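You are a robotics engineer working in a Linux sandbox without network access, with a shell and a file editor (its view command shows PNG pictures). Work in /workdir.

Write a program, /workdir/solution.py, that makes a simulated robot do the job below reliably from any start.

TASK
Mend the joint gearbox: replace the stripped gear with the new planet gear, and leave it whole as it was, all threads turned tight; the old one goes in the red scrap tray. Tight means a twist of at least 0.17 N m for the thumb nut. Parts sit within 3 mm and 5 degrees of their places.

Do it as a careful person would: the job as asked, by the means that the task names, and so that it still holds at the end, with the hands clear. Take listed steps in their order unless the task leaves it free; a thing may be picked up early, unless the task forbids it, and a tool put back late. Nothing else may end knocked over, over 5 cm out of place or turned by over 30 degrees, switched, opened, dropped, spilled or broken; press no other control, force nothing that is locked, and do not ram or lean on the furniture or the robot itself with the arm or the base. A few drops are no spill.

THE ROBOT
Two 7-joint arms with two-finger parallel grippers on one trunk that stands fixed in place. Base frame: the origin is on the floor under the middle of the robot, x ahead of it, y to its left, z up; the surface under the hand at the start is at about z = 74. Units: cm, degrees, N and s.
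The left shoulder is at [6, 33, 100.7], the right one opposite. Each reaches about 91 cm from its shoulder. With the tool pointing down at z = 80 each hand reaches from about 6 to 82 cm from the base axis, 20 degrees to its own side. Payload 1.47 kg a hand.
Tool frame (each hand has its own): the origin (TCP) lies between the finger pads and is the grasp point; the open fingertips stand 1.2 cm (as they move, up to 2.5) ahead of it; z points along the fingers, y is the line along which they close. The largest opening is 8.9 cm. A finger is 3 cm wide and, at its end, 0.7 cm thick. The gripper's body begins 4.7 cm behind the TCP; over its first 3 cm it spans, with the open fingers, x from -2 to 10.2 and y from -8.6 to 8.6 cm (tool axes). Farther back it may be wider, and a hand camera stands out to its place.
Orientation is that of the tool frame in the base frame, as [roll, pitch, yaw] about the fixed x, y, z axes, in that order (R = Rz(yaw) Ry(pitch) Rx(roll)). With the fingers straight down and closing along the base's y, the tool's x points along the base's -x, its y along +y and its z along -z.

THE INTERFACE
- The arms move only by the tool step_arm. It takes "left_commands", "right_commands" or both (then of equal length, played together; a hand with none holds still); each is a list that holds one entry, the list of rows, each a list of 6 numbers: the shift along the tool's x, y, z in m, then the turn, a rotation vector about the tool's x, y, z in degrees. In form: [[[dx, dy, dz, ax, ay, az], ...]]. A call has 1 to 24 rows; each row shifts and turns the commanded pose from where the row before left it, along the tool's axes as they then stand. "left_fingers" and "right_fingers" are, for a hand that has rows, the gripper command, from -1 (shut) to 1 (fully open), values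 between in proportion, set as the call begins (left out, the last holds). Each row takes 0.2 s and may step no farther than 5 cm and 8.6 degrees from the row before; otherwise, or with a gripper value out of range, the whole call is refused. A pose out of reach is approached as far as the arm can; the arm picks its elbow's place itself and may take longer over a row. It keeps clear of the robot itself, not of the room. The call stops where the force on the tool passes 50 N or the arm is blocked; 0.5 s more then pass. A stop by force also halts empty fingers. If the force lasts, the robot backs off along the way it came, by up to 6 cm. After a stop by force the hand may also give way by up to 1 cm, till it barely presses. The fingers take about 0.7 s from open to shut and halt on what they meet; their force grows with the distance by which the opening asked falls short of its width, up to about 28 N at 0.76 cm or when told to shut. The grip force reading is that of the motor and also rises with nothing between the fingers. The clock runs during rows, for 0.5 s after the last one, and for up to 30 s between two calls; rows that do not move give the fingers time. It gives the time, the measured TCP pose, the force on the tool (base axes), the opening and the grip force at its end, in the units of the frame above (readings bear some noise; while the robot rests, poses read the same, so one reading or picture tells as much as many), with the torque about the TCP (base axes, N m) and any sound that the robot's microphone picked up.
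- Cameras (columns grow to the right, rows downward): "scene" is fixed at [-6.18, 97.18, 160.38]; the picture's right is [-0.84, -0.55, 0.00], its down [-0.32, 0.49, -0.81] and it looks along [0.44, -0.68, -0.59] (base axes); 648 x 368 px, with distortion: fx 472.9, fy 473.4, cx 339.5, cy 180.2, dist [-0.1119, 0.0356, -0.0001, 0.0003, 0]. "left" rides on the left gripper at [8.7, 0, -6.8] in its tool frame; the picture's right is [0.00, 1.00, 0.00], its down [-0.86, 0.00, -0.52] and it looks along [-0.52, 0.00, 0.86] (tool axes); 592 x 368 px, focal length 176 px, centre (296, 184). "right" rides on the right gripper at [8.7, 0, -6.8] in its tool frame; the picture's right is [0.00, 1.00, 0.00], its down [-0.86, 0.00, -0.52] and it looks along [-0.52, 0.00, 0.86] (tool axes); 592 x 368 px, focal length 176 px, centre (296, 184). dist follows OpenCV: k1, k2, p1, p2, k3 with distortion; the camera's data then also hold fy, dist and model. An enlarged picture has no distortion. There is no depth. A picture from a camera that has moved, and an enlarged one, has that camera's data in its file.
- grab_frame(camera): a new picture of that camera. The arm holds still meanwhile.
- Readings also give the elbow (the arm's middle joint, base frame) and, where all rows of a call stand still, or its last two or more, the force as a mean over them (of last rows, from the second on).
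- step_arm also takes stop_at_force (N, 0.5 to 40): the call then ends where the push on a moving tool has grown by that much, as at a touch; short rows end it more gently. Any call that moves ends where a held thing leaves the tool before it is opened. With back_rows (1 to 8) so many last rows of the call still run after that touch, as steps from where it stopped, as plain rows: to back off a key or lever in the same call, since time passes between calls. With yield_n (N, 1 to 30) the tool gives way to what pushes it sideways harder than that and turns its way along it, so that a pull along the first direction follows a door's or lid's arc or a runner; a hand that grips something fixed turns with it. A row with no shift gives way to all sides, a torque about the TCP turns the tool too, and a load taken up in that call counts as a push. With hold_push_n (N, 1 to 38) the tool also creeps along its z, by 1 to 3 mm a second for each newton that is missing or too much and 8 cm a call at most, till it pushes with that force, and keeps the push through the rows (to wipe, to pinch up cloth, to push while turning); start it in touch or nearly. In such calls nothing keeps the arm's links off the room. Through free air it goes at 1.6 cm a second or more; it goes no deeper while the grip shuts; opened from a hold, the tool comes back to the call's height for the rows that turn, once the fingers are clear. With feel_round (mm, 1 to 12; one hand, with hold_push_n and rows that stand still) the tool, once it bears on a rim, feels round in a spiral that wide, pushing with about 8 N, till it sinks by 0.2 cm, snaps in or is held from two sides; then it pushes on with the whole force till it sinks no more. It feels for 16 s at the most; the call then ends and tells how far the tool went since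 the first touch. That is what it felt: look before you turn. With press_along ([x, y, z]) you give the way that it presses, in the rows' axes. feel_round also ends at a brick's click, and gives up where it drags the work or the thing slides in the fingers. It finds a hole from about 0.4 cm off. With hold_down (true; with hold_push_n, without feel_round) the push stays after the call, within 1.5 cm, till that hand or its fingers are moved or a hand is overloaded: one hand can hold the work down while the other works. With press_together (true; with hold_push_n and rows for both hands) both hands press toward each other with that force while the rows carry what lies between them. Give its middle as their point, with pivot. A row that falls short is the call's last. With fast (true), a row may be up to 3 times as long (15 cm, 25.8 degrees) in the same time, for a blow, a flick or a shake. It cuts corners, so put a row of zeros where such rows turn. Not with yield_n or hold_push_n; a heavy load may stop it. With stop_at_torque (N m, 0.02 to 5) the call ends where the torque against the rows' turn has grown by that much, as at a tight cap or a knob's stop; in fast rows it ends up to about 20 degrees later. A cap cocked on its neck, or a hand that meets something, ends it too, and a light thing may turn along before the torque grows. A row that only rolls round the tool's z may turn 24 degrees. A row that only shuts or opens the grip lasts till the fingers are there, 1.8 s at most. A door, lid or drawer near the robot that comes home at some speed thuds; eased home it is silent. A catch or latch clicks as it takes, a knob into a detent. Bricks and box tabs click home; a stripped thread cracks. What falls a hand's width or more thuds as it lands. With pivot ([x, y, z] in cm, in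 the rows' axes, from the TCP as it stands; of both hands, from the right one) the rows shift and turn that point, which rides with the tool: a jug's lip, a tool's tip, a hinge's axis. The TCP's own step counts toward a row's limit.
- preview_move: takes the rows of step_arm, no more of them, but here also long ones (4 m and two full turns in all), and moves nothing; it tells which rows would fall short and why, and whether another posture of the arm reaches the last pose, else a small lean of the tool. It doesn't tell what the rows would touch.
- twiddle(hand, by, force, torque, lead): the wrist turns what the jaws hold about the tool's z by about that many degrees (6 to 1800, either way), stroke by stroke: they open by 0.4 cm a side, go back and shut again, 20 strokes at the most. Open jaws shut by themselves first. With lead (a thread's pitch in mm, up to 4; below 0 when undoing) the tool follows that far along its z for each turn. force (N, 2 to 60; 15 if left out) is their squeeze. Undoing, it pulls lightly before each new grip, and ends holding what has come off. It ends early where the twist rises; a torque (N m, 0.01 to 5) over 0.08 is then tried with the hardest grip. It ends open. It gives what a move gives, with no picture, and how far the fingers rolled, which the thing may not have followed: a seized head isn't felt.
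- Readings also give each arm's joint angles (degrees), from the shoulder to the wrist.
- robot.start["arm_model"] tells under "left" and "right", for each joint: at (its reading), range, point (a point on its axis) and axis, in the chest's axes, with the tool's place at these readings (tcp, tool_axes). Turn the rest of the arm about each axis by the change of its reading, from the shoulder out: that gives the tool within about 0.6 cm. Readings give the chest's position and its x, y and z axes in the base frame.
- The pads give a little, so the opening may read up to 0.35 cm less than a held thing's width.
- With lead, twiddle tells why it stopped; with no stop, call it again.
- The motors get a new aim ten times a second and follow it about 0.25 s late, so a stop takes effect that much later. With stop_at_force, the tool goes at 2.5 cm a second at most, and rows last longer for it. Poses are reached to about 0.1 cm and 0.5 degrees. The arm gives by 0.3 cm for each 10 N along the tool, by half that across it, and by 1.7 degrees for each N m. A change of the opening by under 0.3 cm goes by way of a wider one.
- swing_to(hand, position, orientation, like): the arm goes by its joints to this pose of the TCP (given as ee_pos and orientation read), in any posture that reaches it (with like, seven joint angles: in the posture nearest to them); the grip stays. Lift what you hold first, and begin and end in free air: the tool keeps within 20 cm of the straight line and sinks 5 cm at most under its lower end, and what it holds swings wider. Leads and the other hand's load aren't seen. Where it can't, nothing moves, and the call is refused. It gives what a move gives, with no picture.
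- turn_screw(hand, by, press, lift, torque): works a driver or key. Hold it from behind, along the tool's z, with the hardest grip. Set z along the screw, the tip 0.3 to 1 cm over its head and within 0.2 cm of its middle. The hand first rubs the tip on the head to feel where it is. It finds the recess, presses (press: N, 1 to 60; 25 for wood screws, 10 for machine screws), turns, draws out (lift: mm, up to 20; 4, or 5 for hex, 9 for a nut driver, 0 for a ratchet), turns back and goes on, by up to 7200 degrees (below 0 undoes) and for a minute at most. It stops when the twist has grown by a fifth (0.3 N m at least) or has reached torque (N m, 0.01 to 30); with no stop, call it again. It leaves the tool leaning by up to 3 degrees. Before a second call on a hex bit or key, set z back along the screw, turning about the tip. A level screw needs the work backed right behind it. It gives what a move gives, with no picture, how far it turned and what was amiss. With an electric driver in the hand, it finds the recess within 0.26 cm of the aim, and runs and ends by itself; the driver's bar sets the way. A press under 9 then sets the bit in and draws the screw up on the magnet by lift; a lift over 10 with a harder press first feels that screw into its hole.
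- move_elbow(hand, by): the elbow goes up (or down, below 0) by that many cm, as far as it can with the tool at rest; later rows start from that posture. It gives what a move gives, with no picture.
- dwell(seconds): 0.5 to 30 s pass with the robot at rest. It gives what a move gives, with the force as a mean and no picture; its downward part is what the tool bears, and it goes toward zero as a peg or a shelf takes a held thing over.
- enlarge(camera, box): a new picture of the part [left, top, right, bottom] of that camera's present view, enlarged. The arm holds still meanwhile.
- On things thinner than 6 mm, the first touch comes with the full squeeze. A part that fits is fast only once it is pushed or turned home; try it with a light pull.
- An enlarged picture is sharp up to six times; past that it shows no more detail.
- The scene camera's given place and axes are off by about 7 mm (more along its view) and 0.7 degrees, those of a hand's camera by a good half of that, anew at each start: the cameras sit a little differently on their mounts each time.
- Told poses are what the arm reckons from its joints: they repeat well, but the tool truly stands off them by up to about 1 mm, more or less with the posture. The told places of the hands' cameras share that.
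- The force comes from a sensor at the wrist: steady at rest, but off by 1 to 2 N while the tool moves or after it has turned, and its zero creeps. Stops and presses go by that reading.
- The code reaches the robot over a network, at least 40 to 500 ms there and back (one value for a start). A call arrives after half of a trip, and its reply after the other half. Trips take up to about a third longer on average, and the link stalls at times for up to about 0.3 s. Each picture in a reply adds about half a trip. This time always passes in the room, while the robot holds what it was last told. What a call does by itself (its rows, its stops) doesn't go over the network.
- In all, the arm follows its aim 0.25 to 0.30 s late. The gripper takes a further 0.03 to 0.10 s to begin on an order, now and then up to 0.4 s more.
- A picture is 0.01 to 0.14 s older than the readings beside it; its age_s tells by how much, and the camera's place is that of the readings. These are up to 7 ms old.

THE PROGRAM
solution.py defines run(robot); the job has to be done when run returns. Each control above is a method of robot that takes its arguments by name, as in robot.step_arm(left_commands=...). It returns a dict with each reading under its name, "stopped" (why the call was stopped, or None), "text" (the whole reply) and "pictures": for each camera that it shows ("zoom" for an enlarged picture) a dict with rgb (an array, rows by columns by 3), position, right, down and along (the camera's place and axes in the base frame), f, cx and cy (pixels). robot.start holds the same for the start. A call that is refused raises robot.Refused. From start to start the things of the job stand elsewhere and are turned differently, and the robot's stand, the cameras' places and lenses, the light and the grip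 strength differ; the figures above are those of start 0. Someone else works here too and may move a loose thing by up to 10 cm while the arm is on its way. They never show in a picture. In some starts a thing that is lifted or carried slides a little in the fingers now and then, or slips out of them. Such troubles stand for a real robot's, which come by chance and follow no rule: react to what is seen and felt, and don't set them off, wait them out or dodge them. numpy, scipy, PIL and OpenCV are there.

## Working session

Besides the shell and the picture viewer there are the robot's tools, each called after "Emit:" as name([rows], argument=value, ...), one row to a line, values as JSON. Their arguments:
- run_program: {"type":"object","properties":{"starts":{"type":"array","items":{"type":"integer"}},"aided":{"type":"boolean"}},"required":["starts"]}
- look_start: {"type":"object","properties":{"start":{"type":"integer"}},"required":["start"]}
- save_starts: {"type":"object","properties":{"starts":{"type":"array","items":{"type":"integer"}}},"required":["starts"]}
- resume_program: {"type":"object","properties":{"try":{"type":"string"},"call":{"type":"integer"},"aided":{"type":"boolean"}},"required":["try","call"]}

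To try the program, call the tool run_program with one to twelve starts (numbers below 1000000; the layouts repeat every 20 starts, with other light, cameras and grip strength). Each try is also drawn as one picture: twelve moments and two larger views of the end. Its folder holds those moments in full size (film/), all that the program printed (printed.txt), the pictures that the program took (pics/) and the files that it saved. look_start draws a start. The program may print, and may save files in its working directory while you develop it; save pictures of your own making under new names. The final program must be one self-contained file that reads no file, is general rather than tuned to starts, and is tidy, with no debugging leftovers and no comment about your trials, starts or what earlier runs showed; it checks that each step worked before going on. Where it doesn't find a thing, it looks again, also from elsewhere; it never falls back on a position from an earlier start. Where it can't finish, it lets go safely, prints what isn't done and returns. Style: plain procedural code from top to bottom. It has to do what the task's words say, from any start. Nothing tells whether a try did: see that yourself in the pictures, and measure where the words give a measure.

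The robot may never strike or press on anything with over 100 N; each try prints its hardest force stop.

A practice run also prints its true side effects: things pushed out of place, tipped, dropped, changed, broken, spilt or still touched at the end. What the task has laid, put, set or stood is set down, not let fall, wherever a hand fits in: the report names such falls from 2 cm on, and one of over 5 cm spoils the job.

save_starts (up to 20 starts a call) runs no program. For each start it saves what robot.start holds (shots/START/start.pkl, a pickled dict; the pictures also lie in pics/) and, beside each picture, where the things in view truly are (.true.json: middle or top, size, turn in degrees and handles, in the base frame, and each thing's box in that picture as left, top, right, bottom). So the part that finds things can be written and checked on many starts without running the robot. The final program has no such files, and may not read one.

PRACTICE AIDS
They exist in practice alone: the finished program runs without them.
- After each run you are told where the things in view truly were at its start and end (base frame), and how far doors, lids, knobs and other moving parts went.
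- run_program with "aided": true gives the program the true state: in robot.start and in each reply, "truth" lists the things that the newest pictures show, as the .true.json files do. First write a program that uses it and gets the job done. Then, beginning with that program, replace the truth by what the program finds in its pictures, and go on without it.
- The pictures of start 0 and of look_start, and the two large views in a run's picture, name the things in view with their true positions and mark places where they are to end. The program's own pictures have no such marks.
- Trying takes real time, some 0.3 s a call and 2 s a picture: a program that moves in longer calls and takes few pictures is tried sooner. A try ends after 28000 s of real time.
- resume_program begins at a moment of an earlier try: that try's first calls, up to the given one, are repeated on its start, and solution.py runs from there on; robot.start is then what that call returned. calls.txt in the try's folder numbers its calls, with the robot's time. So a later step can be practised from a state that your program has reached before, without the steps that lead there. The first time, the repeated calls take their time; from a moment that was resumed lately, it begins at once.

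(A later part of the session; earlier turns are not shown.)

```bash
cd /workdir && sed -n 900,1400p dev/main.py
```

```text
# ----------------------------------------------------------- handling parts

def righting_lean(grip_rot):
    """The lean of the tool that brings a part, so held, nearest to upright."""
    return min(range(0, 51, 5), key=lambda lean: max(tilt(down(0, lean) @ grip_rot), 8) + lean / 4)


def odd_holds(part):
    """Where the fingers can close on a part that is not upright: height or point on it, line and width."""
    axis, overturned = part.rot[:, 2], tilt(part.rot) > 165
    across = heading(bearing(axis) + 90 + np.arange(0.0, 180, 30 if overturned else 180))
    if part is now.plate:
        arms = [(0.85 * stud + 0.3 * UP, part.rot @ np.cross(UP, stud) / CARRIER, 2.2) for stud in STUDS]
        return [(1.3 * UP, across[0], part.width)] if tilt(part.rot) < 50 else arms
    if part.period:
        hub = [(1.9 * UP, across[0], part.width)] if tilt(part.rot) < 100 else []
        return hub + [(0.6 * UP, line, 4.9) for line in across]
    if overturned:
        return [(z * UP, line, width) for line in across for z, width in ((1.0, part.width), (0.1, 1.6))]
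    return [(1.25 * UP, across[0], part.width), (0.9 * UP + 0.3 * part.rot[2], axis, part.height)]


def grasps(part):
    """Ways to take a part that lies anyhow; cheaper where it can then be stood up."""
    if tilt(part.rot) < 25:
        return upright_grasps(part, part.pos, part.rot)
    options = []
    for (centre, line, width), side, lean in product(odd_holds(part), (1, -1), (-25, 0, 25)):
        back = heading(bearing(side * line) + 90)
        rot = np.column_stack([back, side * line, np.cross(back, side * line)]) @ turn([0, lean, 0])
        askew = tilt(down(0, righting_lean(rot.T @ part.rot)) @ rot.T @ part.rot)
        for aside, depth in product((-0.5, 0, 0.5), (0.8, 0.4)):
            pos = part.pos + part.rot @ centre + rot @ [aside, 0, depth - 2.5]
            short = max(ground_at(pos) + 0.15 + hang(rot) - pos[2], 0)
            cost = askew / 300 + (short - depth) / 4 + abs(aside - 0.3) / 10 + 4 * line[2] ** 2
            options.append((pos + short * UP, rot, width + 1, cost + 0.05 * now.random.random()))
    return options


def close_on(part):
    play([STILL], width=0)
    if reading("gripper_width") < 1.1:
        raise Trouble(f"the fingers did not close on the {part.name}")


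def note_held(part):
    pos, rot = tool_pose()
    now.held, now.grip, part.mounted = part, ((part.pos - pos) @ rot, rot.T @ part.rot), False


def reach_for(part, pos, rot, width):
    travel(pos, rot, width)
    if move(pos, rot, 0.4, stop_at_force=6) and tool_pose()[0][2] > pos[2] + 0.3:
        raise Trouble(f"the fingers met something on their way to the {part.name}")


def pick(part):
    middle = middle_of(part)
    if now.plate.mounted and apart(middle, now.box) < 6 and middle[2] < now.plate.pos[2]:
        raise Buried(f"the {part.name} lies under the keeper plate")
    reach_for(part, *roomiest(grasps(part), part))
    close_on(part)
    note_held(part)


def setting_poses(spots, lean):
    """Tool poses that rest the held part on one of the spots."""
    middle, options = now.grip[0] + now.grip[1][:, 2] * now.held.height / 2, []
    for spot, cost in spots:
        outward = spot - SHOULDER[now.hand]
        if lean > 20:                                   # the fingers have to point away from the shoulder
            yaws = bearing(-outward) + np.arange(-60, 61, 20)
            cost += max(45 - norm(outward[:2]), 0) / 10
        else:
            yaws = tool_yaw() + np.arange(0, 360, 30)
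        for rot in (down(yaw, lean) for yaw in yaws):
            pos = at_height(spot - rot @ middle, spot[2] + hang(rot))
            options.append((pos, rot, reading("gripper_width") + 1.4, cost))
    return options


def release():
    now.held = None
    play([STILL], width=reading("gripper_width") + 1.2)
    rise()


def lower_onto(pos, rot):
    """Bring the held part down till it bears on what is under it."""
    travel(pos, rot)
    if not -0.7 < lower(pos, rot, 1.0, 3) < 1.3:
        raise Trouble(f"the {now.held.name} did not come to rest where it should")


def set_down():
    """Stand the held part on a free place of the table, as upright as the grip allows."""
    rise()
    pos, rot, _ = roomiest(setting_poses(free_spots(now.held), righting_lean(now.grip[1])), now.held)
    lower_onto(pos, rot)
    release()


def measure_grip(standing=False):
    """See how the upright part sits in the fingers: while it still stands, or else how far it has slid down."""
    part = now.held
    view = close_view(middle_of(part), part.radius + 1.3)
    places = grid(part.pos, 0.42, 0.06) if standing else part.pos + np.outer(np.arange(-1.2, 0.8, 0.05), UP)
    pose = match_part(view, part, places, [bearing(part.rot[:, 0])], part.shown)
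    if pose is None or abs(reading("gripper_width") - part.width) > 0.2:
        raise Trouble(f"the {part.name} does not sit straight in the fingers")
    seen, part.rot = pose
    part.pos = seen if standing else at_height(part.pos, height_on_plumb(view, part, seen, part.pos))
    note_held(part)


def fetch(part):
    """Take a loose part upright; first stand it up, or bring it nearer, if need be."""
    for _ in range(TRIES):
        if find(part):
            hand = now.hand
            use_hand_for(part.pos, seat_of(part))
            if stretch_to(now.hand, (part.pos, seat_of(part))) < REACH:
                if hand == now.hand or stands_near(part, part.pos):
                    break
                continue
        use_hand_for(part.pos)
        pick(part)
        set_down()
    else:
        raise Trouble(f"the {part.name} does not stay upright")
    pick(part)
    measure_grip(standing=True)


def let_go():
    """Leave the hand empty and clear of the work; what it holds is set down."""
    if now.held:
        set_down()
    else:
        release()


# ----------------------------------------------------------------- threads

def unscrew(nut, height):
    """Turn the nut off its stud; ends holding it."""
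    pos = at_height(seat_of(nut), nut.pos[2] + nut.grip - 0.05)
    reach_for(nut, pos, down(wrist_for(pos, 0) - STROKE / 2), nut.width + 1)
    for _ in range(14):
        close_on(nut)
        roll(-STROKE, along_thread=True)
        height += PITCH * STROKE / 360
        if height > THREAD - 0.05:
            slack = reading("wrist_force")[2]
            play([[0, 0, -0.2, 0, 0, 0], STILL])
            if abs(reading("wrist_force")[2] - slack) < 1.5:
                nut.pos = tool_pose()[0] - nut.grip * UP
                return note_held(nut)
            play([[0, 0, 0.2, 0, 0, 0]])
        roll(STROKE, width=nut.width + 1)
    raise Trouble(f"the {nut.name} does not come off")


def screw_on(nut):
    """Run the held nut, which touches its stud, most of the way down the thread."""
    now.held = None
    for _ in range(int(THREAD / PITCH * 360 / STROKE)):
        if roll(STROKE, along_thread=True, stop_at_torque=0.2):
            break
        roll(-STROKE, width=nut.width + 1)
        close_on(nut)


def tighten(nut):
    """Turn the nut between the fingers till it takes the torque."""
    for torque in TORQUES:
        now.reply = now.robot.twiddle(hand=now.hand, by=540, force=15, torque=torque, lead=10 * PITCH)
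        if "rose to the torque" in now.reply["text"]:
            return
    raise Trouble(f"the {nut.name} does not get tight")


# ------------------------------------------------------------------- steps

def get_ready():
    """Find the gearbox, calibrate a hand on it and see which gear is the stripped one."""
    switch_to("right")
    survey()
    use_hand_for(*(now.box + STUDS), *(now.box - STUDS))
    for part in (*now.nuts, now.plate):
        part.pos, part.mounted = seat_of(part), True
    view = locate_box()
    face = np.vstack([circle(radius, 1.2, 36)[:, :3] for radius in (1.3, 1.5, 1.7, 1.9)])
    brown = [share(view, "brown", now.box + CARRIER * heading(stud_yaw(k)) + face) for k in range(3)]
    if max(brown) < 0.1 + 1.5 * sorted(brown)[1]:
        raise Trouble("the stripped gear cannot be told from the others")
    now.old.stud = now.new.stud = int(np.argmax(brown))
    now.old.pos, now.old.mounted = seat_of(now.old), True


def take(part):
    """Take hold of a part, on its seat or wherever else it lies."""
    if apart(part.pos, seat_of(part)) < 3:
        use_hand_for(seat_of(part))
        locate_box()
        height = over_seat(part)
        if height is not None:
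            return unscrew(part, height) if part.period is None else pick(part)
    find(part)
    pick(part)


def take_off(part):
    """Take a nut or the plate off the gearbox and set it on the table."""
    survey()
    if apart(part.pos, now.box) < 12 or not find(part):
        take(part)
        set_down()
        find(part)
    if apart(part.pos, now.box) < 9 + part.radius:
        raise Trouble(f"the {part.name} is still on the gearbox")


def view_tray():
    """Look down on the tray, wherever it now is."""
    for _ in range(2):
        view = look_from_above(now.tray, 26, 13)
        if spot_tray(view):
            return view
        survey()
    raise Trouble("the scrap tray is not to be made out")


def lies_in_tray(gear):
    use_hand_for(now.tray)
    return any(in_tray(place) for place in sightings(view_tray(), gear))


def scrap(gear):
    """Lay the stripped gear in the scrap tray, unless it is there."""
    survey()
    if not gear.mounted and any(in_tray(place) for place in sightings(close_view(now.tray, 12), gear)):
        return
    while min(stretch_to(hand, (gear.pos, now.tray)) for hand in SHOULDER) > REACH and gear.mounted:
        take_off(gear)
    use_hand_for(gear.pos, now.tray)
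    take(gear)
    view_tray()
    pos, rot, _ = roomiest(setting_poses([(now.tray, 0)], 0), gear)
    lower_onto(pos, rot)
    release()
    if not lies_in_tray(gear):
        raise Trouble(f"the {gear.name} is not in the tray")


def meshing_yaw(view, gear):
    """The yaw at which the gear's teeth fall into the gaps of the ring."""
    angles = np.arange(0, 360, 0.5)
    teeth = now.box + 1.14 * UP + np.array([6.25, 6.35, 6.45])[:, None, None] * heading(angles)
    blue = np.nan_to_num(sample(view, teeth) @ BLUENESS).mean(0)
    gap = np.angle(-(blue * np.exp(1j * np.radians(RING_TEETH * angles))).sum(), deg=True) / RING_TEETH
    return stud_yaw(gear.stud) + wrap(gap - stud_yaw(gear.stud), 360 / RING_TEETH) * RING_TEETH / GEAR_TEETH


def seating_pose(part, yaw):
    """The tool pose that has the held part on its seat, turned to yaw."""
    rot = down(yaw - bearing(down(0) @ now.grip[1][:, 0]))
    return seat_of(part) - rot @ now.grip[0], rot


def bring_over_seat(part):
    """Fetch the part and line it up over its seat. Returns the tool pose that seats it."""
    fetch(part)
    for _ in range(3):
        view = locate_box()
        if part is now.new:
            yaws = meshing_yaw(view, part) + np.arange(0, 360, part.period)
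            rot = roomiest([(*seating_pose(part, yaw), part.width + 1.6, 0) for yaw in yaws], part)[1]
            yaw = bearing(rot @ now.grip[1][:, 0])
        elif part is now.plate:
            yaw = now.box_yaw
        else:
            yaw = bearing(part.rot[:, 0]) + wrist_for(seat_of(part), tool_yaw()) + STROKE / 2
        travel(*seating_pose(part, yaw))
        if box_in_place():
            measure_grip()
            pos, rot = seating_pose(part, yaw)
            move(at_height(pos, tool_pose()[0][2] - 0.4), rot)
            return pos, rot
    raise Trouble("the gearbox does not stay in place")


def height_left(part):
    """How far over its seat the held part is; the camera tells if it slid in the fingers."""
    with suppress(Trouble):
        measure_grip()
    return part.pos[2] - seat_of(part)[2]


def push_home(part, pos, rot):
    """Lower the gear or the plate onto its seat, working it in where it catches."""
    if not move(pos + (4.5 - part.seat) * UP, rot, 0.3, stop_at_force=6):
        move(pos - 0.4 * UP, rot, 0.2, stop_at_force=6)
    for _ in range(3):
        height = height_left(part)
        if height < SEATED:
            return
        if not box_in_place():
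            break
        if part is now.new and height < 1.4:
            play([[0, 0, 0, 0, 0, a] for a in (3, 3, -3, -3, -3, -3, -3, -3, 3, 3, 3, 3, 3, 3, 3, 3, -4, -4, -4)],
                 hold_push_n=6)
        else:
            play([STILL] * 3, hold_push_n=8, feel_round=3)
    if height_left(part) > SEATED:
        raise Trouble(f"the {part.name} does not go down onto its seat")


def put_on(part):
    """Seat the new gear, the plate or a nut; a nut is turned tight."""
    survey()
    height = None
    if part.pos is not None and apart(part.pos, seat_of(part)) < 3:
        locate_box()
        height = over_seat(part)
    if height is not None and height > SEATED:
        take_off(part)
    if not part.mounted:
        pos, rot = bring_over_seat(part)
        if part.period:
            push_home(part, pos, rot)
        elif abs(lower(pos + THREAD * UP, rot, 0.6, 4)) < 0.45 or abs(height_left(part) - THREAD) < 0.3:
            screw_on(part)
        else:
            raise Trouble(f"the {part.name} did not meet its stud")
    elif part.period is None:
        reach_for(part, part.pos + part.grip * UP, down(tool_yaw()), part.width + 1)
    if part.period is None:
        tighten(part)
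    release()
    part.pos, part.mounted = seat_of(part), True
    locate_box()
    check_seated(part)


def check_seated(part):
    height = over_seat(part)
    if height is None or height > SEATED:
        raise Trouble(f"the {part.name} is not on its seat")


def plan():
    """The job's steps as text, function and part. Each first looks whether it is done already."""
    covers = sorted((*now.nuts, now.plate), key=lambda part: not part.mounted)
    return ([(f"take off the {part.name}", take_off, part) for part in covers]
            + [("lay the stripped gear in the scrap tray", scrap, now.old)]
            + [(f"put on the {part.name}", put_on, part) for part in (now.new, now.plate, *now.nuts)]
            + [("see that the stripped gear is still in the tray", scrap, now.old)])


def attempt(text, step, *args):
    """Try a step, each time with an empty hand, till it works. Returns the last trouble if it does not."""
    for _ in range(TRIES):
        try:
            let_go()
            return step(*args)
        except (Trouble, now.robot.Refused) as trouble:
            print(f"Trying to {text}: {trouble}.")
            last = trouble
        if isinstance(last, Buried):
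            break
    return last


def mend():
    """Do the job. Returns what is left undone."""
    if attempt("find the gearbox", get_ready):
        return ["find the gearbox, and all of the repair"]
    steps, restarts = plan(), 0
    while steps:
        trouble = attempt(*steps[0])
        if trouble is None:
            steps.pop(0)
        elif isinstance(trouble, Buried) and restarts < 3:
            steps, restarts = plan(), restarts + 1
        else:
            break
    return [text for text, _, _ in steps]


def run(robot):
    nuts = [new_part(f"{which} thumb nut", NUT, "gold", k) for k, which in enumerate(("first", "second", "third"))]
    plate = new_part("keeper plate", PLATE, "red", None)
    old, new = new_part("stripped gear", GEAR, "brown", None), new_part("new gear", GEAR, "cream", None)
    vars(now).update(
        robot=robot, reply=robot.start, hand="right", held=None, mount={},
        balance={hand: np.ones(3, np.float32) for hand in SHOULDER}, random=np.random.default_rng(0),
        map=grid(np.array([50, -5, TABLE]), 45, 0.5), box=None, box_yaw=0.0, tray=None,
        nuts=nuts, plate=plate, old=old, new=new, parts=[old, new, plate, *nuts])
    undone = mend()
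    attempt("take the hand away", lambda: go_high(REST[now.hand]))
    print("Not done: " + "; ".join(undone) if undone else "The gearbox is mended.")
```

```bash
cd /workdir && cat dev/harness.py dev/droptest.py dev/after.py dev/lg.sh; ls runs | tail -5
```

```text
# ======================= development harness (not part of the final program)
import builtins as _b, pickle as _pk, time as _tm, traceback as _tb, os as _os, functools as _ft
np.set_printoptions(precision=2, suppress=True, linewidth=200)
_log = open('log.txt', 'a'); _D = dict(n=0, pics=0, depth=0, truth=None, stack=[])
def _L(*a): _b.print(*a, file=_log, flush=True)
def print(*a): _L('PRINT', *a); _b.print(now.reply['time_s'], *a)
def _s(x):
    if isinstance(x, SimpleNamespace): return x.name
    if isinstance(x, dict): return 'view'
    if isinstance(x, np.ndarray) and x.shape == (3, 3): return 'R(y%.1f t%.1f)' % (bearing(x[:, 0]), tilt(x))
    if isinstance(x, np.ndarray): return str(x) if x.size < 9 else 'A'
    if isinstance(x, (tuple, list)): return '(' + ','.join(_s(y) for y in x) + ')' if len(x) < 7 else 'L'
    if isinstance(x, float): return '%.2f' % x
    return str(x)[:20]
def _trace(name):
    f = globals()[name]
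    @_ft.wraps(f)
    def g(*a, **k):
        _D['stack'].append((name, a))
        if name in _BIG: _L('>' * len(_D['stack']), name, *[_s(x) for x in a], 't', now.reply['time_s'], 'call', _D['n'])
        try: r = f(*a, **k)
        finally: _D['stack'].pop()
        P = [x for x in a if isinstance(x, SimpleNamespace)] or ([now.held] if name == 'measure_grip' else [])
        _L('<' * (len(_D['stack']) + 1), name, _s(r), *[(_s(p.pos) + _s(p.rot) + str(p.rot[:, 2])) for p in P if name in _BIG + ['measure_grip']],
           *([now.box, round(now.box_yaw, 2)] if name in ('locate_box', 'survey') else [now.mount] if name == 'calibrate' else [now.grip[0]] if name == 'measure_grip' else []))
        return r
    globals()[name] = g
_BIG = 'get_ready take_off scrap put_on find stands_near lies_near over_seat pick set_down fetch unscrew screw_on tighten push_home let_go calibrate switch_to'.split()
for _n in _BIG + 'survey locate_box box_in_place search fit shows_colour sightings measure_grip lower meshing_yaw height_left roomiest spot_tray'.split(): _trace(_n)
class _Proxy:
    def __init__(s, r): s.r = r; s.start = r.start; s.Refused = r.Refused
    def __getattr__(s, name):
        def call(**k):
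            if name == 'step_arm': k = _inject(s.r, k)
            _D['n'] += 1
            h = now.hand
            try: r = getattr(s.r, name)(**k)
            except s.Refused as e:
                _L('  REFUSED', name, e); raise
            if r.get('pictures'):
                _D['pics'] += 1
                _pk.dump(dict(pic=list(r['pictures'].values())[0], truth=r.get('truth'), stack=[x[0] for x in _D['stack']], now={a: b for a, b in vars(now).items() if a not in ('robot', 'camera', 'map') and (a != 'reply' or _D['n'] > 1)}), open('v%03d.pkl' % _D['pics'], 'wb'))
                _L('  PIC', _D['pics'], 'call', _D['n'], *[(t['name'][:5], t['centre'], t['yaw'], t['tilt']) for t in r.get('truth') or [] if t['name'] in ('thumb nut', 'joint motor', 'planet gear', 'stripped gear', 'keeper plate', 'scrap tray')])
            elif h + '_ee_pos' in r:
                _L('  M', _D['n'], r['time_s'], h[0], name[:4], r[h + '_ee_pos'], r[h + '_orientation'], 'F', r[h + '_wrist_force'], 'Mz', r[h + '_moment'][2], 'w', r[h + '_gripper_width'], 'j', *[round(r[h + '_joint angles'][i]) for i in (0, 1, 2, 6)], 'e', r[h + '_elbow'][2],
                   *[l[:170] for l in r['text'].split('\n') if not l.startswith(('left_', 'right_', 'chest', 'time_s')) and 'joints allow' not in l])
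            return r
        return call
def _inject(r, k): return k
def _after(r): pass
_START = int(_os.getcwd().split('start')[-1]) if 'start' in _os.getcwd() else -1
_run = run
def run(robot):
    t = _tm.process_time()
    try:
        _run(_Proxy(robot)); _after(now.robot)
    except Exception:
        _L(_tb.format_exc()); raise
    _L('END cpu', _tm.process_time() - t, 'calls', _D['n'], 'pics', _D['pics'], _os.getcwd())

def _drop(part, rng, where):
    fetch(part); rise()
    pos, rot = tool_pose()
    if where == 'box':
        p = now.box + rng.uniform(2.5, 5) * heading(stud_yaw(rng.integers(3)) + 60 + rng.uniform(-25, 25))
        travel(p, down(tool_yaw(), rng.uniform(0, 25)))
    else:
        r = down(tool_yaw() + rng.uniform(-40, 40), rng.choice([-25, 35, 45]))
        travel(pos, r)
        move(at_height(pos, TABLE + hang(r) + rng.uniform(4, 8)), r, 0.4, stop_at_force=6)
    now.held = None
    play([STILL] * 4, width=OPEN)
    _L('DROP', part.name, where)
def _odd(part, rng):
    """Lay the part over: take it leaning one way, set it down leaning the other."""
    find(part)
    yaw = bearing(SHOULDER[now.hand] - part.pos) + rng.uniform(-30, 30)
    if tilt(part.rot) < 25:
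        r = down(yaw, -25); p = middle_of(part) + 0.5 * UP - 1.9 * r[:, 2]
        reach_for(part, p, r, part.width + 1.2); close_on(part); note_held(part); rise()
        pos, rot, _ = roomiest(setting_poses(free_spots(part), 50), part)
        lower_onto(pos, rot); now.held = None; play([STILL] * 4, width=OPEN); rise()
    _L('DROP', part.name, 'odd')
def _recover(part):
    survey(); fetch(part); _L('RECOVERED', part.name); print('recovered', part.name); release()
def plan0(): pass
_plan = plan
def plan():
    if _D.get('planned'): return [s for s in _plan() if s[1].__name__ == 'take_off'] + [('recover', _recover, now.nuts[0])]
    _D['planned'] = 1
    rng = np.random.default_rng(_START); kind = _KIND[_START]; P = _plan()
    def dr(part, where): return [('drop', (lambda p: _odd(p, rng)) if where == 'odd' else (lambda p: _drop(p, rng, where)), part), ('recover', _recover, part)]
    n = now.nuts[0]
    if kind == 'nut': return P[:1] + dr(n, 'odd') + dr(n, 'table') + dr(n, 'table') + dr(n, 'table') + dr(n, 'box')
    if kind == 'gear': return dr(now.new, 'odd') + dr(now.new, 'table') * 4
    if kind == 'box': return P[:5] + dr(n, 'box') + dr(now.new, 'box') + dr(now.plate, 'box') + dr(now.plate, 'table') + dr(now.new, 'box')
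_KIND = {41: 'nut', 43: 'nut', 44: 'nut', 45: 'nut', 55: 'nut', 47: 'gear', 48: 'gear', 49: 'box', 50: 'box', 53: 'box', 57: 'box', 58: 'box'}

def _after(r):
    if _START not in (11, 29) or not all(n.mounted for n in now.nuts): return
    _L('AFTER')
    nut = now.nuts[0]
    pos = nut.pos + nut.grip * UP
    reach_for(nut, pos, down(wrist_for(pos, 0)), nut.width + 1)
    close_on(nut, nut.width)
    for i in range(14): play([[0, 0, 0, 0, 0, -0.7 if i < 8 else -2], STILL])
    tighten(nut)
    for t in (0.32, 0.4, 0.5, 0.7):
        now.reply = now.robot.twiddle(hand=now.hand, by=90, force=15, torque=t, lead=10 * PITCH)
    release()
#!/bin/bash
# usage: lg.sh run 'from' 'to' [names regex]
python3 - "$@" <<'PY'
import sys,re
run,a,b=sys.argv[1:4]; keep=sys.argv[4] if len(sys.argv)>4 else 'zzz'
on=False
for l in open('/workdir/runs/%s/log.txt'%run):
    if not on and re.search(a,l): on=True
    elif on and re.search(b,l): print(l[:150].rstrip()); break
    if on:
        if 'PIC' in l: l=' '.join(l.split()[:4])+' '+' '.join(x for x in re.findall(r"\('[^)]*\)",l) if re.search(keep,x))
        if 'roomiest' in l or 'shows_colour True' in l or 'spot_tray True' in l: continue
        l=re.sub(r' j .* e [0-9.]*','',l).replace('; the commanded pose now lies on the row\'s line, as far along as the tool got','').replace('the force on the tool changed by as much as was asked','touch').replace(',','').replace("'",'').replace('<','').replace('  ',' ')
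        print(l[:230].rstrip())
PY
010_start29
010_start33
010_start34
010_start39
010_start6
```

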